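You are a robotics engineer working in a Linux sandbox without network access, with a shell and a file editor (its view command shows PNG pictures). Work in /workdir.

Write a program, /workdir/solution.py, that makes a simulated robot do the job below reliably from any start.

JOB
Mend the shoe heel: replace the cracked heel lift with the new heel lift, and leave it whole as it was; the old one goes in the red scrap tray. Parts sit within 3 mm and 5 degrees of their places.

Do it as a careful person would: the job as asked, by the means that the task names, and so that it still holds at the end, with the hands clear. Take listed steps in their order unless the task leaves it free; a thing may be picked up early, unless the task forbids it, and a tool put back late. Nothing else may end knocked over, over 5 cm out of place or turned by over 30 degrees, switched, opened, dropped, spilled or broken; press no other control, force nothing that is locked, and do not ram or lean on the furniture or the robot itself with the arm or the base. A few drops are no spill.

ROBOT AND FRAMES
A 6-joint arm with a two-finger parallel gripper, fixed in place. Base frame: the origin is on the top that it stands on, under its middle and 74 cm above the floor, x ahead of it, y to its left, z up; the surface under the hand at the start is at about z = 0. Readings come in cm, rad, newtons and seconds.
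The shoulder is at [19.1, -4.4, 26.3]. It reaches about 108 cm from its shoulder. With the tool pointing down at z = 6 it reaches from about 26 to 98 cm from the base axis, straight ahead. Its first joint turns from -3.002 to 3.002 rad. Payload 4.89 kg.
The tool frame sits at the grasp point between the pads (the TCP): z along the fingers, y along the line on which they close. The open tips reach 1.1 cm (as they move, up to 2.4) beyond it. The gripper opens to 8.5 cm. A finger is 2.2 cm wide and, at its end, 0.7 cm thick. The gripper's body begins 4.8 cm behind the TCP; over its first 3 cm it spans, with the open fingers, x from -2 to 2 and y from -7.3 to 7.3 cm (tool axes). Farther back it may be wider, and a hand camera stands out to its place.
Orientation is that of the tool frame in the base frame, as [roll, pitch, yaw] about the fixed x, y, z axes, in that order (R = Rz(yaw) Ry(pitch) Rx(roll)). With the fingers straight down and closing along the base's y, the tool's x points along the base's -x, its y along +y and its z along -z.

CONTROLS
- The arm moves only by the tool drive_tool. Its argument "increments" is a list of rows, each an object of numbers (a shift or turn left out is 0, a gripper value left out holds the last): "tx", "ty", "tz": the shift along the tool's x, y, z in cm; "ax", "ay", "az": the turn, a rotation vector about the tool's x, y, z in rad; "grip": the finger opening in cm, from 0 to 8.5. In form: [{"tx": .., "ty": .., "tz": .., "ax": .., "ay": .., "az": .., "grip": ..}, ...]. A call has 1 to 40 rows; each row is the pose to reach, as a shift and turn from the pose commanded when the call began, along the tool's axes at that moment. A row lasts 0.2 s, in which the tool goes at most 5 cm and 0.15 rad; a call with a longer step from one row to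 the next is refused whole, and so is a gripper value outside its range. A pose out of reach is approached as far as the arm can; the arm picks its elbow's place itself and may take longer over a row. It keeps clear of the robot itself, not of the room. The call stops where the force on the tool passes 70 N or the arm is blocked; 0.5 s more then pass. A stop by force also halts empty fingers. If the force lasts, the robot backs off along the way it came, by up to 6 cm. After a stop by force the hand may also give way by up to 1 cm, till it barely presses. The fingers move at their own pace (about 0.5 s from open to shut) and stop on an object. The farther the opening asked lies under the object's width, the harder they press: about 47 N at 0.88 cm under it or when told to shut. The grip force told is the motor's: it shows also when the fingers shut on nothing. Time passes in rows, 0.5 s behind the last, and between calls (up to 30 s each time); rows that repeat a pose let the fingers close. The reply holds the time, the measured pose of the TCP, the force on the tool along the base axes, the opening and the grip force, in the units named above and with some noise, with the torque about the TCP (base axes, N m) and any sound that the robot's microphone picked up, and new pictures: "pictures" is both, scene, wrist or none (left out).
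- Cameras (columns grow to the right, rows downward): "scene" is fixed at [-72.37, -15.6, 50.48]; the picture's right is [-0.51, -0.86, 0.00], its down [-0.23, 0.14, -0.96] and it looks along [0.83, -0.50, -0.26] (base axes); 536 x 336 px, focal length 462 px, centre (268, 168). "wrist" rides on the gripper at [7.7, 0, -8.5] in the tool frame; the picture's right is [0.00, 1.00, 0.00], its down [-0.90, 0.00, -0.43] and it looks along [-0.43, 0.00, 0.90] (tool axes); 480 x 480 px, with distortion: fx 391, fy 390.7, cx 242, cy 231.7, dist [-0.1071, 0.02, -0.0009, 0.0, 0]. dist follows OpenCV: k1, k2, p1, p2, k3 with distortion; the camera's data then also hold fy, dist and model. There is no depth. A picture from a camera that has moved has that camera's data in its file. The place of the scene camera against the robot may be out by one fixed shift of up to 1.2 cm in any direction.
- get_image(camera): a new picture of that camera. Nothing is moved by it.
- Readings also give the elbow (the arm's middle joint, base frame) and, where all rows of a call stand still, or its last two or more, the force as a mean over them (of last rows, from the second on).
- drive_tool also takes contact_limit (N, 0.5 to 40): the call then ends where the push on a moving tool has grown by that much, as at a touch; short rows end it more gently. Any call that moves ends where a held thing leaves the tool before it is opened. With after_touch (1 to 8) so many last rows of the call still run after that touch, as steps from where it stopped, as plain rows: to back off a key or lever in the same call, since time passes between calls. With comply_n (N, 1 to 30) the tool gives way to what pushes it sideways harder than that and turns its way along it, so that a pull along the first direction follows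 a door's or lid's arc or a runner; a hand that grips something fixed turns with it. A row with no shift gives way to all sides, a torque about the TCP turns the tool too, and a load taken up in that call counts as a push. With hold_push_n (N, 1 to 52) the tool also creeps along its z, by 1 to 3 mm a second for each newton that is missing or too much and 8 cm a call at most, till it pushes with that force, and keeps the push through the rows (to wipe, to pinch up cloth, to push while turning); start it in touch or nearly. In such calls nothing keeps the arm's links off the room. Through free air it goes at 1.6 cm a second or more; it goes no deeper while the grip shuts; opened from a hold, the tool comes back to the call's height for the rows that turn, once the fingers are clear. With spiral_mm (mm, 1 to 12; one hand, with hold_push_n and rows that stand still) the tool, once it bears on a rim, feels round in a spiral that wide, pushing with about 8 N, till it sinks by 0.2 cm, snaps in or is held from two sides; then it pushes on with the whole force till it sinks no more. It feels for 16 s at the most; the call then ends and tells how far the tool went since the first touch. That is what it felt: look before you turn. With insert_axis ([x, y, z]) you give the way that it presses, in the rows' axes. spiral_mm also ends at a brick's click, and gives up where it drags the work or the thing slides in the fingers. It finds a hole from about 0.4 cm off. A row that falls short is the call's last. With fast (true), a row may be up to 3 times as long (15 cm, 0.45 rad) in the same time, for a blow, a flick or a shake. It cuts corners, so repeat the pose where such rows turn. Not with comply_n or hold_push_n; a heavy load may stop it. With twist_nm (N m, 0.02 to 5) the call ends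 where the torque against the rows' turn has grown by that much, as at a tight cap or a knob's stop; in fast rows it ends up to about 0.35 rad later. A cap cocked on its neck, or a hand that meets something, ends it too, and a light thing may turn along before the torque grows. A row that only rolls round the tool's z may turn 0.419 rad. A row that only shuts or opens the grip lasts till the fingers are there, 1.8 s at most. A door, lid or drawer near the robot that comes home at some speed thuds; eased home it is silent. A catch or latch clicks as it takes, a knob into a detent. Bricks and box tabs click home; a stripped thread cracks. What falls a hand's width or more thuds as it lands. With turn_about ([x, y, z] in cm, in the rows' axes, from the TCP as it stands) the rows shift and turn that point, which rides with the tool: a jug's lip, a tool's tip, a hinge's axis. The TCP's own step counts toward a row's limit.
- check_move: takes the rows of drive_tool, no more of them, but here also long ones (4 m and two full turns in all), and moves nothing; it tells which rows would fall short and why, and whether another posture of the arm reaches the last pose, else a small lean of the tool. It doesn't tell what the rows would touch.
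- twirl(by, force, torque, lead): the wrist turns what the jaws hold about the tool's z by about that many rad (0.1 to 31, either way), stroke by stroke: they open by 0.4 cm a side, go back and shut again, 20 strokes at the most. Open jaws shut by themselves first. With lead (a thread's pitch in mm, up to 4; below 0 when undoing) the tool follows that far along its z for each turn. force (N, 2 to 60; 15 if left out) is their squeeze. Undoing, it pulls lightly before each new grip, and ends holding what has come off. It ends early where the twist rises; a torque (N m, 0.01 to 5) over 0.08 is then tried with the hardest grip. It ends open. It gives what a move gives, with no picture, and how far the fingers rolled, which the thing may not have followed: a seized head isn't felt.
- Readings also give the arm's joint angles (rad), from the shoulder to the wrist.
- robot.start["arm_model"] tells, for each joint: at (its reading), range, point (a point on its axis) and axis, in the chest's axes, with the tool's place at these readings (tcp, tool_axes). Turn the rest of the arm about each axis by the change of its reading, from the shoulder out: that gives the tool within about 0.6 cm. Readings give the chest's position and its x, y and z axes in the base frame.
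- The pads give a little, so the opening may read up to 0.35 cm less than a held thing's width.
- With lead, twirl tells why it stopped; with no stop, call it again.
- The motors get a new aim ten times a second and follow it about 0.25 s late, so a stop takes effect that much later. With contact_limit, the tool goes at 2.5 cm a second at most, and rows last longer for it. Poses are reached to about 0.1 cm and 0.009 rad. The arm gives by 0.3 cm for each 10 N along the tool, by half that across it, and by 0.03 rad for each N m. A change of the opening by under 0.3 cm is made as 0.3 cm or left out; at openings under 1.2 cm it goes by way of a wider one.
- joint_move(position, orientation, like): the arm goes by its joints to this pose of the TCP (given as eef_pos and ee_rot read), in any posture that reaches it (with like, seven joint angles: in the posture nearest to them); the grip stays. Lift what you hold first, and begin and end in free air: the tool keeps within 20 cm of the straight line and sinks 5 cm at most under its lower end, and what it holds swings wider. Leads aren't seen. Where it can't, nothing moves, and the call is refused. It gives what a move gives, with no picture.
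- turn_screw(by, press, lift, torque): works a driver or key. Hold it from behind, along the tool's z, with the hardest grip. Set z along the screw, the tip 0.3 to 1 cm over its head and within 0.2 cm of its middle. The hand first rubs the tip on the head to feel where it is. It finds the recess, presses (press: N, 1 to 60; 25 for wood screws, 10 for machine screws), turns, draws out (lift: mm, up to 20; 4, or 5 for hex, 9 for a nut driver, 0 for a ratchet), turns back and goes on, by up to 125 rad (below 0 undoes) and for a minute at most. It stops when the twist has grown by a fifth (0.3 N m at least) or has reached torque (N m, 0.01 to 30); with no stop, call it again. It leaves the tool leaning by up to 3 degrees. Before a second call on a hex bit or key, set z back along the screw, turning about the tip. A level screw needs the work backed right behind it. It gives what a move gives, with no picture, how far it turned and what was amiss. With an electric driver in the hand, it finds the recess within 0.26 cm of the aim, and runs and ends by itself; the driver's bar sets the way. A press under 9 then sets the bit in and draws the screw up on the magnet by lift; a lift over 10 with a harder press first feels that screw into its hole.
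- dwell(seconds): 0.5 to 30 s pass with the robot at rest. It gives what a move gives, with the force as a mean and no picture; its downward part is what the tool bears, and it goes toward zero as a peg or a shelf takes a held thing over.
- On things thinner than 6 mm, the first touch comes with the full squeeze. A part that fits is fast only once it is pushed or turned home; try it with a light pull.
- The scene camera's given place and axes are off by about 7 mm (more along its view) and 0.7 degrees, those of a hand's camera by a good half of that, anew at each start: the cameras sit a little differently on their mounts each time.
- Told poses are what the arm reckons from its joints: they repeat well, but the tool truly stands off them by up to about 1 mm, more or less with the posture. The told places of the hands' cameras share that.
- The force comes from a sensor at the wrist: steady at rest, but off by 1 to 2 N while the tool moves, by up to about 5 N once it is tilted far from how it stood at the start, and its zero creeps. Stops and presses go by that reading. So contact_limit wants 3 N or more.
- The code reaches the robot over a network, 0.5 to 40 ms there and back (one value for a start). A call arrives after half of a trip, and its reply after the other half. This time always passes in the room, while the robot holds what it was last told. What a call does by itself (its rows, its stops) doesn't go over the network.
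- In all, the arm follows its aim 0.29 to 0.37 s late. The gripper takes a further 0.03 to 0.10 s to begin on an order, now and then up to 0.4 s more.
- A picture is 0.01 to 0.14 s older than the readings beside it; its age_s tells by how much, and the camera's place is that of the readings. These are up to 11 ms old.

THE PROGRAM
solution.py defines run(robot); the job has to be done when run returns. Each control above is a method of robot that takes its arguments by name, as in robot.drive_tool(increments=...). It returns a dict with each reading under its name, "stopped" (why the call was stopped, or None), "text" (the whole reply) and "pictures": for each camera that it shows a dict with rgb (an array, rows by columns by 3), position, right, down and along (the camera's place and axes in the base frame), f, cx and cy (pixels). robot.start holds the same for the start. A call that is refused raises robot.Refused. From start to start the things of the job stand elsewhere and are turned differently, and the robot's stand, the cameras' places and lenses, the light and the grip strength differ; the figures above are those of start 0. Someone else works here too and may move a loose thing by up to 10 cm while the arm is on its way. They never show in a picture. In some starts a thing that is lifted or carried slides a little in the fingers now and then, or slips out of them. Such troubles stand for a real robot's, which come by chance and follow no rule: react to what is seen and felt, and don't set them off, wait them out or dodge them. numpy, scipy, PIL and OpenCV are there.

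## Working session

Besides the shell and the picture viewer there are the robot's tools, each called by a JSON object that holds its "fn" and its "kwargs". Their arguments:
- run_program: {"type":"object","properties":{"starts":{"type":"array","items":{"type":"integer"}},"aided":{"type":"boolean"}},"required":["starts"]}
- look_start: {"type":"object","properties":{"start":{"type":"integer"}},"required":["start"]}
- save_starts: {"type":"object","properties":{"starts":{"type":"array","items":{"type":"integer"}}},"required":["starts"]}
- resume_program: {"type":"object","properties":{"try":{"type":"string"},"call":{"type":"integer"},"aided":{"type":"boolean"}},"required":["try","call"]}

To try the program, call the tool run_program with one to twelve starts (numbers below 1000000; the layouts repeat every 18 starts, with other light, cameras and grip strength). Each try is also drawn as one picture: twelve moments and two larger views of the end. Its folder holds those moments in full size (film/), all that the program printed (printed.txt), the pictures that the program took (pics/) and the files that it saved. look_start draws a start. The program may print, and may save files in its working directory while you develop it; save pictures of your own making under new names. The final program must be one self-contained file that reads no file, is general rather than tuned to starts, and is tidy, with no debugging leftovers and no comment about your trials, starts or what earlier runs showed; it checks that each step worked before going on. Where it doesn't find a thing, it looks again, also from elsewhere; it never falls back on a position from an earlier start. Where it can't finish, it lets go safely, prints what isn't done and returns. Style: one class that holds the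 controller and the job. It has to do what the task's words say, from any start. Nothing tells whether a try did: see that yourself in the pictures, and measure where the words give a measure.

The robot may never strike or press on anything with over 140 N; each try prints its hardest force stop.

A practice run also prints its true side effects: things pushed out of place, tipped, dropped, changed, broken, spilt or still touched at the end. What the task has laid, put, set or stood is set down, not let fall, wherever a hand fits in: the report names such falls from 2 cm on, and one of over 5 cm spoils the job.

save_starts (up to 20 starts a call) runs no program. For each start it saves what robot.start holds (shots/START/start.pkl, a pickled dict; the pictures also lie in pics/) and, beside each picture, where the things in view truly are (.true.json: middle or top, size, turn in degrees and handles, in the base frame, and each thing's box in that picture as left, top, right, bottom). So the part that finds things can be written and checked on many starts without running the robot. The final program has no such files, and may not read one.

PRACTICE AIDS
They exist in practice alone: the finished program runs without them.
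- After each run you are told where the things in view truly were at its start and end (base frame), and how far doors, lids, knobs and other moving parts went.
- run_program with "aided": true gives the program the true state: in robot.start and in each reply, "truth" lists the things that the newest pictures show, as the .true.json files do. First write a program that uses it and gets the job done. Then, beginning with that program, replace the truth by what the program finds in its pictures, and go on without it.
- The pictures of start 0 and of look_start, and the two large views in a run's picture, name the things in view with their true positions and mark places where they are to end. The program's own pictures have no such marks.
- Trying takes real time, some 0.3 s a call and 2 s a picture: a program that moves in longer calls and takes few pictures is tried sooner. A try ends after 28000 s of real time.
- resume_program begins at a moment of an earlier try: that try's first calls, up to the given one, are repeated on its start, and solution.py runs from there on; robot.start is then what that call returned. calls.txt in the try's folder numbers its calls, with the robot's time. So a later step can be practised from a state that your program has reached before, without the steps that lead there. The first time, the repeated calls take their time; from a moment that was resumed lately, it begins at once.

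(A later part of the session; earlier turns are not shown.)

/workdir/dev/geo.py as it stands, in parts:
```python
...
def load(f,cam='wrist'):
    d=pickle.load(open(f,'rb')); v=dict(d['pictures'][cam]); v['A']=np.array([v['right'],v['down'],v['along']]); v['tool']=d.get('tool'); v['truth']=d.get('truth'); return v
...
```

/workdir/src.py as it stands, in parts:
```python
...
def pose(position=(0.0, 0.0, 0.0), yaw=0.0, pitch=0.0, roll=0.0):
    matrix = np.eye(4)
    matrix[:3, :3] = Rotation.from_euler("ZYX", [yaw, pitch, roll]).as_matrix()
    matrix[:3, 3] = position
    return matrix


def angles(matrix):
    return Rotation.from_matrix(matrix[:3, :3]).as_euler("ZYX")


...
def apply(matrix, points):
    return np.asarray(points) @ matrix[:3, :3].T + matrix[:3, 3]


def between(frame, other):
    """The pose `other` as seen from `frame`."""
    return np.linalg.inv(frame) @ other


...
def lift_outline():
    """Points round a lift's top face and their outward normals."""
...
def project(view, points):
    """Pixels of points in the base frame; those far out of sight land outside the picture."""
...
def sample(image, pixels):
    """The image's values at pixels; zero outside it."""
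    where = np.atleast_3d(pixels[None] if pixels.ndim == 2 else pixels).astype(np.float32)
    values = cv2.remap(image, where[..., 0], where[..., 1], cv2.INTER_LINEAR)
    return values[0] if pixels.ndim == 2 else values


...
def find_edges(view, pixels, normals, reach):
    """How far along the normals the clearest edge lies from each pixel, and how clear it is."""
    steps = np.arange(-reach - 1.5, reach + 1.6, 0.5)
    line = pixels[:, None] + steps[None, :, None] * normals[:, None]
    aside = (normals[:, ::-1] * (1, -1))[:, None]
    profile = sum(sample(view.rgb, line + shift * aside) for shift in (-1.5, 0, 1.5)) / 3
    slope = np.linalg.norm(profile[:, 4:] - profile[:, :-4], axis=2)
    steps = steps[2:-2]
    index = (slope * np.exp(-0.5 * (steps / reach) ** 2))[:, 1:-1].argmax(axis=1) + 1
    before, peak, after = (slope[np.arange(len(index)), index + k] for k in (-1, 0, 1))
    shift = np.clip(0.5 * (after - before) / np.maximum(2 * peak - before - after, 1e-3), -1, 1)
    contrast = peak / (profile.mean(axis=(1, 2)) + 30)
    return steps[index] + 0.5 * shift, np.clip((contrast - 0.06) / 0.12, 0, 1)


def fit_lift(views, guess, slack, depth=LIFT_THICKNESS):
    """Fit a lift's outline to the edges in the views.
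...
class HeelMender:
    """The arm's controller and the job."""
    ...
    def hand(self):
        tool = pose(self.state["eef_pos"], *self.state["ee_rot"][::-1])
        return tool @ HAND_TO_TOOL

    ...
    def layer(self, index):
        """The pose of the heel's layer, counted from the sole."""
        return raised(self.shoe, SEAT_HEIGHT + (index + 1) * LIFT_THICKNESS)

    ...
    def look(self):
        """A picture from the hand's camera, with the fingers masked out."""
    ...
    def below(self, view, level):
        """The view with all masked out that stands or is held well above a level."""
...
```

```bash
cd /workdir && tail -n +20 runs/010_start0/log.txt | cut -c1-190 | head -130
```

```text
 27    28   fit (view9, view12, view15, view18, view21, view24, view27) S[-0.55 0.35 17.15|-0.0 0.0 -0.0] -> (0.95, S[-0.55 0.35 17.15|-0.0 0.0 -0.0])
 27    28  shoe [ 30.94 -60.92   0.19] -90.0
 30    43     * drive_tool S[0.12 0.03 18.07|-0.1 0.1 0.1] F [0.3, 0.4, 0.7] w 1.48 0.0 ['stopped in row 20: the force on the tool changed by as much as was ask']
 30    43  touch_heel() -> 15.81 
 31    44 mount B[0.37 -0.06 -0.58|-0.2 0.1 -0.1] scenery 608
 31    44 shoe [ 3.094e+01 -6.092e+01  1.000e-02] -90.0
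 31    44 locate(scrap tray)
 32    46  find_tray()
 32    46   spot(scrap tray, view3) -> (0.85, S[16.82 -10.35 2.40|-180.0 0.0 -0.0]) 
 32    46   spot(scrap tray, view6) -> (0.89, S[16.94 -10.50 2.40|-180.0 0.0 -0.0]) 
 32    46   spot(scrap tray, view9) -> (0.79, S[15.96 -10.52 2.40|-180.0 0.0 -0.0]) 
 32    46   spot(scrap tray, view12) -> (0.27, S[-3.07 2.03 2.40|105.0 -0.0 -0.0]) 
 32    46   spot(scrap tray, view15) -> (0.40, S[14.72 -12.04 2.40|-93.0 0.0 0.0]) 
 32    46   spot(scrap tray, view18) -> (0.45, S[16.09 -10.66 2.40|177.0 0.0 -0.0]) 
 32    46   spot(scrap tray, view21) -> (0.53, S[16.63 -10.49 2.40|-180.0 0.0 -0.0]) 
 32    46   spot(scrap tray, view24) -> (0.31, S[-0.51 -3.31 2.40|93.0 -0.0 -0.0]) 
 32    46   spot(scrap tray, view27) -> (0.32, S[-2.55 -1.09 2.40|-180.0 0.0 -0.0]) 
 35    50   look_at([ 20.43 -77.85   1.01]) -> (view35) 
 35    50   spot(scrap tray, view35) -> (0.69, S[17.11 -10.58 2.40|177.0 0.0 -0.0]) 
 35    50  find_tray -> True (1.2s)
 35    50 place S[17.11 -10.58 2.40|177.0 0.0 -0.0] ['cracked heel lift', 'pale heel lift', 'dark heel lift', 'rubber heel tip']
 35    50 locate(new heel lift)
 36    51  find_on_table(new heel lift)
 36    51   spot(new heel lift, view3) -> (0.76, S[-6.82 -7.34 1.00|-120.0 0.0 0.0]) 
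 36    51   spot(new heel lift, view6) -> (0.76, S[-6.69 -7.47 1.00|-130.0 0.0 0.0]) 
 36    51   spot(new heel lift, view9) -> (0.22, S[1.50 1.74 1.00|-40.0 -0.0 0.0]) 
 36    51   spot(new heel lift, view12) -> (0.85, S[-6.91 -7.41 1.00|-120.0 0.0 0.0]) 
 36    51   spot(new heel lift, view15) -> (0.83, S[-6.77 -7.39 1.00|-120.0 0.0 0.0]) 
 36    51   spot(new heel lift, view18) -> (0.82, S[-6.81 -7.37 1.00|-120.0 0.0 0.0]) 
 36    51   spot(new heel lift, view21) -> (0.85, S[-6.83 -7.40 1.00|-120.0 0.0 0.0]) 
 36    51   spot(new heel lift, view24) -> (0.71, S[-6.86 -7.22 1.00|-120.0 0.0 0.0]) 
 36    51   spot(new heel lift, view27) -> (0.66, S[-6.89 -7.14 1.00|-120.0 0.0 0.0]) 
 39    55   look_at([ 23.54 -54.09   1.01]) -> (view39) 
 39    55   spot(new heel lift, view39) -> (0.85, S[-6.77 -7.39 1.00|-120.0 0.0 0.0]) 
 42    57   look_at([ 23.56 -54.15   1.  ], (view39)) -> (view42) 
 42    57   measure_lift(new heel lift, S[-6.77 -7.39 1.00|-120.0 0.0 0.0], (view39, view42))
 42    57    fit (view39, view42) S[-6.77 -7.39 0.50|-120.0 0.0 0.0] -> (1.00, S[-6.82 -7.31 1.00|-122.1 0.0 0.0])
 42    57    fit (view39, view42) S[-6.82 -7.31 1.00|-122.1 0.0 0.0] -> (1.00, S[-6.80 -7.31 1.04|-122.1 -0.8 -2.4])
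 42    57    colour [ 0.49  0.45 -1.08] new heel lift
 42    57    colour [ 0.49  0.45 -1.03] new heel lift
 42    57   measure_lift -> S[-6.80 -7.31 1.00|-122.1 0.0 0.0] 
 42    57  find_on_table -> True 
 42    57 place S[-6.80 -7.31 1.00|-122.1 0.0 0.0] ['cracked heel lift', 'pale heel lift', 'dark heel lift', 'rubber heel tip']
 42    57 take_off()
 45    60  colour [ 0.   -0.01 -1.65] rubber heel tip
 47    64  grip(rubber heel tip, S[-0.00 -0.00 15.80|0.0 0.0 -0.0]) -> None 
 47    64  in_hand B[-0.72 0.03 -1.43|0.1 -0.1 0.0] hand S[0.73 -0.03 17.23|-0.1 0.1 -0.0]
 48    67     * drive_tool S[0.69 0.05 19.21|-0.1 0.1 0.1] F [0.7, 0.0, 0.4] w 5.0 44.0 ['heard: pop']
 49    68 park()
 53    70     TRUE IN HAND B[-0.73 0.04 -1.35|0.1 -0.2 -0.1] tilt 0
 53    70  check_hold(view53)
 53    70   fit (view53) S[-13.91 -0.05 19.02|-0.0 0.1 0.1] -> (0.72, S[-13.80 -0.05 19.03|0.0 1.1 0.1])
 53    70  check_hold -> 0.72 
 53    70  in_hand B[-0.61 0.03 -1.42|0.1 0.8 0.0] hand S[-13.18 -0.09 20.44|-0.1 0.2 0.1]
 53    70  set_down(S[-13.41 -0.03 2.43|-0.1 -0.8 -0.0], 6.60)
 55    81      * drive_tool S[-13.42 0.01 2.38|-0.1 -0.9 -0.0] F [0.3, 0.5, 0.5] w 5.0 45.0 ['stopped in row 13: the force on the tool changed by as much as was ask']
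 57    86  set_down -> rubber heel tip 
 57    86 take_off()
 60    89     TRUTH black rubber heel tip S[-14.12 0.05 0.99|0.0 -0.0 0.0] tilt 0
 60    89  colour [ 0.34  0.25 -1.64] dark heel lift
 62    93  grip(dark heel lift, S[-0.00 -0.00 14.80|0.0 0.0 -0.0]) -> None 
 62    93  in_hand B[-0.73 0.01 -1.37|-0.4 0.0 0.3] hand S[0.73 0.00 16.18|0.4 -0.0 -0.3]
 64    97 park()
 68    99     TRUE IN HAND B[-0.79 0.06 -1.34|-0.4 0.1 0.2] tilt 0
 68    99  check_hold(view68)
 68    99   fit (view68) S[1.95 -13.89 19.06|0.0 -0.1 0.1] -> (0.72, S[2.01 -13.86 19.06|-0.0 0.5 0.1])
 68    99  check_hold -> 0.72 
 68    99  in_hand B[-0.67 0.04 -1.37|-0.5 0.6 0.3] hand S[2.67 -13.89 20.43|0.4 -0.1 -0.2]
 68    99  set_down(S[2.65 -14.02 2.38|0.5 -0.6 -0.3], 6.60)
 70   110      * drive_tool S[2.67 -14.00 2.37|0.4 -0.5 -0.5] F [0.9, 0.5, 0.6] w 5.0 41.7 ['stopped in row 13: the force on the tool changed by as much as was ask']
 72   115  set_down -> dark heel lift 
 72   115 take_off()
 75   118     TRUTH dark heel lift S[1.98 -14.04 0.99|0.0 -0.0 0.0] tilt 0
 75   118  colour [ 0.17  0.3  -0.43] pale heel lift
 77   123  grip(pale heel lift, S[-0.00 -0.00 13.80|0.0 0.0 -0.0]) -> None 
 77   123  in_hand B[-0.74 0.00 -1.42|0.1 -0.1 -0.3] hand S[0.75 -0.01 15.22|-0.1 0.1 0.3]
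 79   126 park()
 83   129     TRUE IN HAND B[-0.75 -0.02 -1.42|0.1 -0.2 -0.4] tilt 0
 83   129  check_hold(view83)
 83   129   fit (view83) S[-7.91 -18.12 19.00|-0.0 0.1 0.1] -> (0.71, S[-7.85 -18.07 19.02|-0.1 0.6 0.1])
 83   129  check_hold -> 0.71 
 83   129  in_hand B[-0.69 0.05 -1.40|-0.0 0.4 -0.3] hand S[-7.16 -18.13 20.41|-0.1 0.2 0.4]
 83   129  set_down(S[-7.32 -18.06 2.40|0.0 -0.4 0.3], 6.60)
 85   139      * drive_tool S[-7.32 -18.07 2.42|0.4 -0.4 0.6] F [0.2, 0.6, 0.9] w 5.0 42.1 ['stopped in row 13: the force on the tool changed by as much as was ask']
 87   144  set_down -> pale heel lift 
 87   144 take_off()
 90   148     TRUTH pale heel lift S[-8.11 -18.04 0.99|0.0 -0.0 0.0] tilt 0
 90   148  colour [ 0.06  0.08 -0.68] cracked heel lift
 92   153  grip(cracked heel lift, S[-0.00 -0.00 12.80|0.0 0.0 -0.0]) -> None 
 92   153  in_hand B[-0.71 0.02 -1.47|0.4 -0.2 0.2] hand S[0.72 -0.02 14.27|-0.4 0.2 -0.2]
 93   155     * drive_tool S[0.64 0.01 16.08|0.2 -0.1 0.2] F [0.6, -0.6, -0.2] w 4.04 0.1 ['stopped in row 6: the held thing left the tool; the commanded pose is ']
 93   155 take_off RAISED Trouble('the cracked heel lift left the fingers')
 93   155 locate(cracked heel lift)
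 95   158  find_on_shoe(cracked heel lift)
 98   160   look_at([ 30.94 -60.92  15.81]) -> (view98) 
 98   160   colour [ 0.06  0.08 -0.53] cracked heel lift
101   162   look_at([ 30.94 -60.92  15.81], (view98)) -> (view101) 
101   162   fit (view98, view101) S[-0.00 -0.00 12.80|0.0 0.0 -0.0] -> (0.85, S[0.14 0.00 13.13|-0.1 9.9 0.4])
101   162   fit (view98, view101) S[-0.00 -0.00 13.30|0.0 0.0 -0.0] -> (0.91, S[0.18 0.01 13.23|-0.3 12.3 -0.3])
101   162   fit (view98, view101) S[-0.00 -0.00 13.80|0.0 0.0 -0.0] -> (0.87, S[0.18 0.00 13.25|-0.2 12.5 0.2])
101   162   fit (view98, view101) S[-0.00 -0.00 14.30|0.0 0.0 -0.0] -> (0.57, S[0.08 -0.05 13.62|-0.4 2.2 5.0])
101   162   fit (view98, view101) S[-0.00 -0.00 14.80|0.0 0.0 -0.0] -> (0.66, S[-0.00 -0.14 14.13|-0.2 0.9 4.1])
101   162   fit (view98, view101) S[-0.00 -0.00 15.30|0.0 0.0 -0.0] -> (0.59, S[-0.06 -0.14 14.31|-0.7 0.3 1.2])
101   162   fit (view98, view101) S[-0.00 -0.00 15.80|0.0 0.0 -0.0] -> (0.25, S[0.10 -0.02 15.38|-0.2 1.9 -2.4])
101   162   fit (view98, view101) S[-0.00 -0.00 16.30|0.0 0.0 -0.0] -> (0.28, S[0.13 0.06 15.98|0.2 0.3 -1.6])
101   162  find_on_shoe -> True 
101   162 place S[0.18 0.01 13.23|-0.3 12.3 -0.3] []
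101   162 pick_up(cracked heel lift)
103   162  choose_grasp(cracked heel lift) -> S[0.68 0.02 14.74|-0.3 -2.0 -0.3] 
107   167  fit (view107) S[0.18 0.01 13.23|-0.3 12.3 -0.3] -> (0.87, S[0.20 -0.04 13.23|-0.3 12.3 -0.3])
107   167  colour [ 0.06  0.08 -0.71] cracked heel lift
109   172     * drive_tool S[0.71 -0.03 15.12|-0.4 -2.1 -0.0] F [-0.3, 0.9, 7.8] w 4.08 0.9 []
110   173  grip RAISED Trouble('the cracked heel lift was not gripped')
110   173 pick_up RAISED Trouble('the cracked heel lift was not gripped')
110   173 pick_up(cracked heel lift)
112   173  choose_grasp(cracked heel lift) -> S[0.68 0.02 14.74|-0.3 -2.0 -0.3] 
117   179  fit (view117) S[0.18 0.01 13.23|-0.3 12.3 -0.3] -> (0.88, S[0.22 0.01 13.22|0.2 12.3 -0.2])
117   179  colour [ 0.06  0.08 -0.7 ] cracked heel lift
119   183     * drive_tool S[0.83 -0.06 15.12|-0.1 -1.9 -0.4] F [-0.4, 0.1, 1.8] w 4.04 0.0 ['stopped in row 3: the held thing left the tool; the commanded pose is ']
120   185  grip RAISED Trouble('the cracked heel lift was not gripped')
120   185 pick_up RAISED Trouble('the cracked heel lift was not gripped')
120   185 pick_up(cracked heel lift)
122   185  choose_grasp(cracked heel lift) -> S[0.68 0.02 14.74|-0.3 -2.0 -0.3] 
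127   191     TRUTH cracked heel lift S[-0.02 -0.04 12.79|1.0 -0.0 0.0] tilt 0
127   191  fit (view127) S[0.18 0.01 13.23|-0.3 12.3 -0.3] -> (0.83, S[0.17 0.00 13.23|1.2 12.3 0.0])
127   191  colour [ 0.06  0.08 -0.7 ] cracked heel lift
129   195     * drive_tool S[0.69 -0.07 15.11|1.4 -1.9 -0.2] F [-0.7, 0.3, 1.9] w 4.0 0.0 ['stopped in row 1: the held thing left the tool; the commanded pose is ']
130   196  grip RAISED Trouble('the cracked heel lift was not gripped')
130   196 pick_up RAISED Trouble('the cracked heel lift was not gripped')
130   196 pick_up(cracked heel lift)
```

```bash
cd /workdir && tail -n 45 runs/010_start1/log.txt | cut -c1-220 | head -30
```

```text
101   122  in_hand B[-0.67 -0.01 -1.41|0.1 0.3 0.2] hand S[-9.29 -13.86 20.55|-0.1 0.5 -0.2]
101   122  set_down(S[-9.34 -13.98 2.42|-0.1 -0.3 -0.2], 6.60)
103   133      * drive_tool S[-9.37 -13.91 2.45|-0.1 -0.6 0.0] F [-0.3, 0.2, 0.9] w 4.99 32.8 ['stopped in row 13: the force on the tool changed by as much as was ask']
105   138  set_down -> dark heel lift 
105   138 take_off()
108   142     TRUTH dark heel lift S[-10.14 -13.86 1.06|-0.0 0.0 0.0] tilt 0
108   142  colour [ 0.15  0.3  -0.32] pale heel lift
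110   146  grip(pale heel lift, S[0.00 -0.00 13.80|-0.0 0.0 -0.0]) -> None 
110   146  in_hand B[-0.66 0.01 -1.38|0.0 -0.1 0.1] hand S[0.66 -0.00 15.17|-0.0 0.1 -0.1]
112   150 park()
115   152     * drive_tool S[-10.85 5.67 20.47|0.0 0.2 0.2] F [-0.3, -0.1, -0.2] w 4.99 32.8 ['out of reach, approached as far as the arm can: row 5 (row 5: joint 3 ']
116   152     * drive_tool S[-11.10 5.68 20.44|0.0 0.3 0.4] F [-0.4, -0.2, -0.1] w 4.99 33.2 ['out of reach, approached as far as the arm can: row 1 (row 1: joint 3 ']
117   153     * drive_tool S[-11.30 5.74 20.40|0.0 0.3 0.5] F [0.0, -0.1, 0.1] w 4.99 33.4 ['out of reach, approached as far as the arm can: row 1 (row 1: joint 3 ']
118   154     * drive_tool S[-11.48 5.77 20.33|-0.0 0.4 0.7] F [-0.1, -0.5, 0.4] w 4.99 33.2 ['out of reach, approached as far as the arm can: row 1 (row 1: joint 3 ']
118   154 park RAISED Trouble('the hand did not get where it should (None)')
118   154 park()
121   155     * drive_tool S[-11.73 5.77 20.29|0.0 0.4 0.8] F [-0.1, -0.1, 0.0] w 4.99 33.2 ['out of reach, approached as far as the arm can: row 1 (row 1: joint 3 ']
122   156     * drive_tool S[-11.91 5.80 20.27|0.0 0.4 0.9] F [-0.2, -0.2, -0.2] w 4.99 33.1 ['out of reach, approached as far as the arm can: row 1 (row 1: joint 3 ']
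123   157     * drive_tool S[-12.08 5.84 20.24|0.0 0.4 1.0] F [0.0, 0.0, 0.0] w 4.99 33.6 ['out of reach, approached as far as the arm can: row 1 (row 1: joint 3 ']
124   158     * drive_tool S[-12.29 5.88 20.21|0.0 0.5 1.2] F [-0.6, -0.4, 0.3] w 4.99 33.1 ['out of reach, approached as far as the arm can: row 1 (row 1: joint 3 ']
124   158 park RAISED Trouble('the hand did not get where it should (None)')
124   158 park()
127   159     * drive_tool S[-12.43 5.91 20.18|0.0 0.5 1.3] F [-0.7, -0.2, 0.4] w 4.99 33.0 ['out of reach, approached as far as the arm can: row 1 (row 1: joint 3 ']
128   160     * drive_tool S[-12.49 5.96 20.14|0.0 0.6 1.4] F [-0.8, -0.1, 0.3] w 4.99 33.1 ['out of reach, approached as far as the arm can: row 1 (row 1: joint 3 ']
129   160     * drive_tool S[-12.63 5.96 20.14|-0.0 0.6 1.5] F [-0.8, -0.3, 0.2] w 4.99 33.0 ['out of reach, approached as far as the arm can: row 1 (row 1: joint 3 ']
130   161     * drive_tool S[-12.77 5.96 20.09|0.0 0.6 1.6] F [-0.5, -0.3, -0.1] w 4.99 33.0 ['out of reach, approached as far as the arm can: row 1 (row 1: joint 3 ']
130   161 park RAISED Trouble('the hand did not get where it should (None)')
130   161 park()
133   162     * drive_tool S[-12.90 5.97 20.07|0.0 0.6 1.6] F [-0.4, -0.3, 0.4] w 4.99 33.0 ['out of reach, approached as far as the arm can: row 1 (row 1: joint 3 ']
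134   163     * drive_tool S[-13.07 5.99 20.07|0.0 0.7 1.8] F [0.0, -0.6, 0.2] w 4.99 33.3 ['out of reach, approached as far as the arm can: row 1 (row 1: joint 3 ']
```

```bash
cd /workdir && cat > dev/lib.py <<'E'
import sys, pickle, numpy as np, cv2
sys.path.insert(0,'/workdir')
import src
from src import *
def view(run,n):
    d=pickle.load(open('/workdir/runs/%s/v%03d.pkl'%(run,n),'rb'))
    class R: 
        start=d['tool']
        def get_image(s,camera): return d
    j=HeelMender(R()); vars(j).update(d['job'])
    v=j.look(); v.truth=d['truth']; v.job=j
    return v
def truth(v,name):
    for t in v.truth:
        if name in t['name'] and 'centre' in t: return pose(np.add(t['centre'],(0,0,t['size'][2]/2)),np.radians(t['yaw']))
def draw(v,places,scale=3,half=90,gain=1.5):
    c=project(v,places[0][None,:3,3])[0]
    M=np.float32([[scale,0,(half-c[0])*scale],[0,scale,(half-c[1])*scale]])
    im=cv2.warpAffine(np.clip(v.rgb*gain*(0.6+0.4*v.clear[...,None]),0,255).astype(np.uint8),M,(2*half*scale,)*2,flags=cv2.INTER_CUBIC)[...,::-1].copy()
    for p,col in zip(places,[(0,255,0),(255,0,255),(255,255,0)]):
        for dz in (0,1):
            for q in project(v,apply(p,lift_outline()[0]-(0,0,dz))):
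                cv2.circle(im,tuple(np.round(M@[*q,1]).astype(int)),1,col,-1)
    return im
def S(v,p): 
    x=between(v.job.shoe,p); return '[%.2f %.2f %.2f|%.1f %.1f %.1f]'%(*x[:3,3],*np.degrees(angles(x)))
E
python3 - <<'E'
import sys; sys.path.insert(0,'dev')
from lib import *
ims=[]
for n in (98,101,107):
    v=view('010_start0',n); ims.append(draw(v,[v.job.layer(0)]))
for n in (53,68,83):
    v=view('010_start0',n); ims.append(draw(v,[v.job.hand@v.job.in_hand],gain=2))
cv2.imwrite('view/a.png',np.vstack([np.hstack(ims[:3]),np.hstack(ims[3:])]))
E
```

```text
(no output)
```

View /workdir/view/a.png

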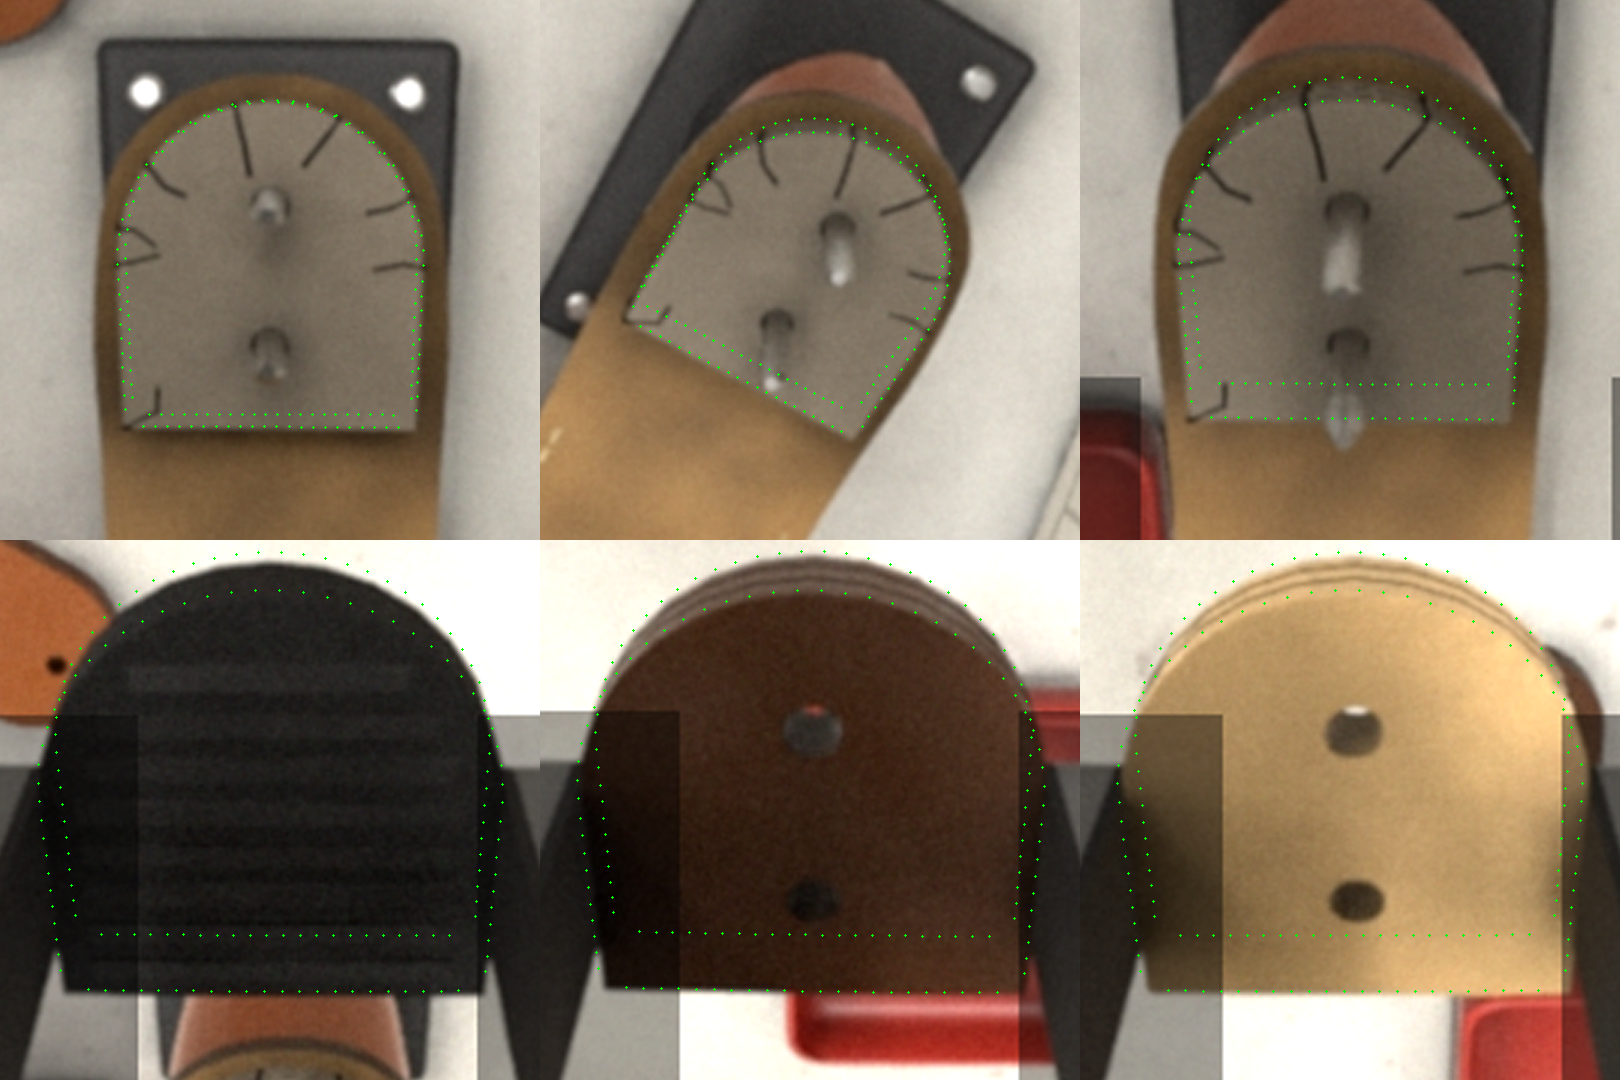

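```bash
cd /workdir && cat > dev/resid.py <<'E'
import sys,glob; sys.path.insert(0,'dev')
from lib import *
np.set_printoptions(linewidth=200,precision=2,suppress=True)
def resid(v,lift,depth=1.0,reach=5):
    outline,normals=lift_outline()
    facing=((between(lift,v.camera)[:3,3]-outline)*normals).sum(1)>0
    pts=outline-np.outer(facing,(0,0,depth))
    px=project(v,apply(lift,pts)); tan=project(v,apply(lift,pts+0.05*np.cross(normals,(0,0,1))))-px
    ac=tan[:,::-1]*(1,-1)/np.linalg.norm(tan,axis=1,keepdims=True)
    off,cl=find_edges(v,px,ac,reach)
    per=((project(v,apply(lift,pts+0.01*normals))-px)*ac).sum(1)/0.01
    ok=(sample(v.clear,px)>0.99)&(cl>0.5)
    return np.where(ok,off/per,np.nan),facing,abs(per).mean()
if __name__=='__main__':
  for run in ('010_start0','010_start1'):
    for f in sorted(glob.glob('runs/%s/v*.pkl'%run)):
        n=int(f[-7:-4])
        if n<33 or n>110: continue
        v=view(run,n); j=v.job
        for name in ('new','dark','pale','tip'):
            t=truth(v,name)
            if t is None or abs(t[2,3]-j.table-1)>0.3: continue
            b=j.below(v,t[2,3]); t[2,3]=j.table+1
            sh,p=fit_lift([b],t,(0.3,0.3,1e-3,0.1,1e-4,1e-4))
            if sh<0.9: continue
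            r,fa,sc=resid(b,p)
            print(run[-1],n,name,'%.0f'%sc,between(t,p)[:2,3],'arc',np.array([np.nanmean(r[k:k+5]) for k in range(0,34,5)])*10,'side',np.array([np.nanmean(r[34:54:2]),np.nanmean(r[35:54:2])])*10,'str %.2f'%(np.nanmean(r[54:])*10), fa[[17,34,35,60]]*1)
E
python3 dev/resid.py 2>/dev/null
```

```text
0 39 new 14 [-0.03 -0.03] arc [-0.01  0.01 -0.05 -0.02 -0.14 -0.06  0.05] side [0.12 0.08] str -0.05 [0 1 0 0]
0 42 new 12 [-0.03 -0.01] arc [-0.3  -0.2  -0.15 -0.06 -0.08 -0.11 -0.2 ] side [-0.21 -0.2 ] str -0.11 [0 1 0 1]
0 45 new 15 [-0.02 -0.03] arc [-0.18 -0.13  0.24 -0.07 -0.17 -0.29 -0.09] side [ 0.09 -0.02] str -0.06 [1 1 0 0]
0 60 new 15 [-0.04 -0.03] arc [-0.18 -0.11  0.26 -0.1  -0.32 -0.22 -0.08] side [ 0.06 -0.06] str -0.07 [1 1 0 0]
0 75 new 15 [-0.03 -0.02] arc [-0.14 -0.14  0.19 -0.07 -0.31 -0.23 -0.05] side [ 0.44 -0.05] str -0.07 [1 1 0 0]
0 75 dark 12 [-0.    0.03] arc [-0.45 -0.43 -0.4  -0.17 -0.24 -0.39 -0.51] side [-0.37 -0.36] str -0.38 [1 0 1 0]
0 83 new 13 [-0.1  -0.04] arc [-0.19 -0.29 -0.3  -0.28 -0.23 -0.23 -0.13] side [0.08 0.06] str -0.25 [0 0 0 1]
0 90 new 15 [-0.03 -0.03] arc [-0.21 -0.06  0.18 -0.11 -0.37 -0.26 -0.04] side [ 0.67 -0.03] str -0.08 [1 1 0 0]
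0 90 dark 12 [-0.01  0.04] arc [-0.5  -0.51 -0.39 -0.22 -0.27 -0.38 -0.45] side [-0.41 -0.38] str -0.39 [1 0 1 0]
0 98 dark 12 [-0.    0.04] arc [-0.48 -0.34 -0.28 -0.06 -0.24 -0.37 -0.49] side [-0.37 -0.37] str -0.26 [1 0 1 0]
0 101 dark 12 [0.02 0.04] arc [-0.38 -0.44 -0.25 -0.32 -0.13 -0.31 -0.36] side [-0.26 -0.27] str -0.31 [1 0 1 0]
0 107 new 16 [-0.01 -0.  ] arc [-0.18 -0.24  0.25 -0.09 -0.23 -0.31 -0.13] side [ 0.9  -0.05] str 0.04 [1 1 0 0]
0 107 dark 12 [ 0.01 -0.  ] arc [-0.48 -0.38 -0.3  -0.18 -0.19 -0.42 -0.55] side [-0.34 -0.38] str -0.34 [1 0 1 0]
1 72 new 14 [ 0.07 -0.01] arc [-0.02  0.07  0.09  0.09  0.13 -0.01 -0.02] side [0.09 0.06] str 0.09 [1 0 0 0]
1 75 new 12 [0.12 0.02] arc [-0.03 -0.15 -0.22 -0.09  0.02  0.07  0.01] side [0.09 0.27] str -0.07 [1 0 1 0]
1 93 tip 12 [ 0.18 -0.05] arc [-0.42 -0.41 -0.35 -0.14 -0.07 -0.32 -0.37] side [-0.32 -0.24] str -0.22 [1 0 1 0]
1 101 new 14 [0.07 0.01] arc [-0.2  -0.13  0.02  0.1  -0.12 -0.17 -0.1 ] side [-0.07 -0.05] str -0.04 [1 1 0 0]
1 108 tip 12 [ 0.15 -0.05] arc [-0.41 -0.42 -0.36 -0.16 -0.17 -0.3  -0.35] side [-0.3  -0.26] str -0.26 [1 0 1 0]
```

```bash
cd /workdir && python3 - <<'E'
s=open('src.py').read()
s=s.replace('''    profile = sum(sample(view.rgb, line + shift * aside) for shift in (-1.5, 0, 1.5)) / 3
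    slope = np.linalg.norm(profile[:, 4:] - profile[:, :-4], axis=2)
''','''    profile = sum(sample(view.rgb, line + shift * aside) for shift in (-1.5, 0, 1.5)) / 3
    level = profile.mean(axis=(1, 2))[:, None, None] + 10
    light = level * ((profile + 10) / level) ** 2 / 2
    slope = np.linalg.norm(light[:, 4:] - light[:, :-4], axis=2)
''').replace("contrast = peak / (profile.mean(axis=(1, 2)) + 30)","contrast = peak / (level.ravel() + 20)")
open('src.py','w').write(s)
E
python3 dev/resid.py 2>/dev/null
```

```text
0 39 new 14 [-0.03 -0.03] arc [0.21 0.16 0.17 0.22 0.07 0.11 0.23] side [0.29 0.28] str 0.13 [0 1 0 0]
0 42 new 12 [-0.03 -0.01] arc [-0.07  0.03  0.1   0.16  0.11  0.1   0.01] side [-0.01  0.06] str 0.09 [0 1 0 1]
0 45 new 15 [-0.02 -0.03] arc [ 0.02  0.06  0.41  0.1   0.03 -0.11  0.1 ] side [0.29 0.15] str 0.07 [1 1 0 0]
0 60 new 15 [-0.03 -0.02] arc [ 0.02  0.13  0.42  0.09 -0.14 -0.02  0.12] side [0.24 0.1 ] str 0.06 [1 1 0 0]
0 75 new 15 [-0.03 -0.02] arc [ 0.04  0.05  0.37  0.14 -0.11 -0.05  0.13] side [0.61 0.13] str 0.06 [1 1 0 0]
0 75 dark 12 [-0.    0.03] arc [-0.16 -0.14 -0.17  0.11  0.01 -0.16 -0.18] side [-0.1  -0.08] str -0.06 [1 0 1 0]
0 83 new 13 [-0.1  -0.04] arc [ 0.06 -0.05 -0.01 -0.01 -0.   -0.01  0.05] side [0.26 0.28] str -0.02 [0 0 0 1]
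0 90 new 15 [-0.03 -0.02] arc [-0.03  0.17  0.35  0.07 -0.13 -0.06  0.14] side [0.8  0.12] str 0.05 [1 1 0 0]
0 90 dark 12 [-0.01  0.04] arc [-0.17 -0.18 -0.11 -0.02 -0.04 -0.17 -0.23] side [-0.11 -0.13] str -0.10 [1 0 1 0]
0 98 dark 12 [-0.01  0.04] arc [-0.2  -0.09 -0.06  0.13 -0.04 -0.18 -0.13] side [-0.14 -0.12] str -0.03 [1 0 1 0]
0 101 dark 12 [0.02 0.04] arc [-0.14 -0.12  0.01 -0.06  0.09 -0.11 -0.15] side [-0.03 -0.02] str -0.03 [1 0 1 0]
0 107 new 15 [-0.  0.] arc [-0.02 -0.05  0.41  0.07  0.   -0.13  0.06] side [0.93 0.09] str 0.18 [1 1 0 0]
0 107 dark 12 [ 0.01 -0.  ] arc [-0.18 -0.09 -0.05 -0.02  0.02 -0.18 -0.24] side [-0.06 -0.12] str -0.06 [1 0 1 0]
1 72 new 14 [ 0.07 -0.01] arc [0.06 0.14 0.13 0.17 0.2  0.06 0.06] side [0.17 0.13] str 0.17 [1 0 0 0]
1 75 new 12 [0.12 0.02] arc [ 0.08 -0.05 -0.13  0.04  0.1   0.15  0.08] side [0.17 0.36] str 0.04 [1 0 1 0]
1 93 tip 12 [ 0.18 -0.05] arc [-0.24 -0.29 -0.25 -0.05 -0.01 -0.23 -0.23] side [-0.18 -0.13] str -0.13 [1 0 1 0]
1 101 new 14 [0.07 0.01] arc [-0.1  -0.06  0.08  0.17 -0.04 -0.09 -0.03] side [0.05 0.05] str 0.04 [1 1 0 0]
1 108 tip 12 [ 0.15 -0.05] arc [-0.29 -0.28 -0.19 -0.07 -0.04 -0.18 -0.26] side [-0.18 -0.13] str -0.10 [1 0 1 0]
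```

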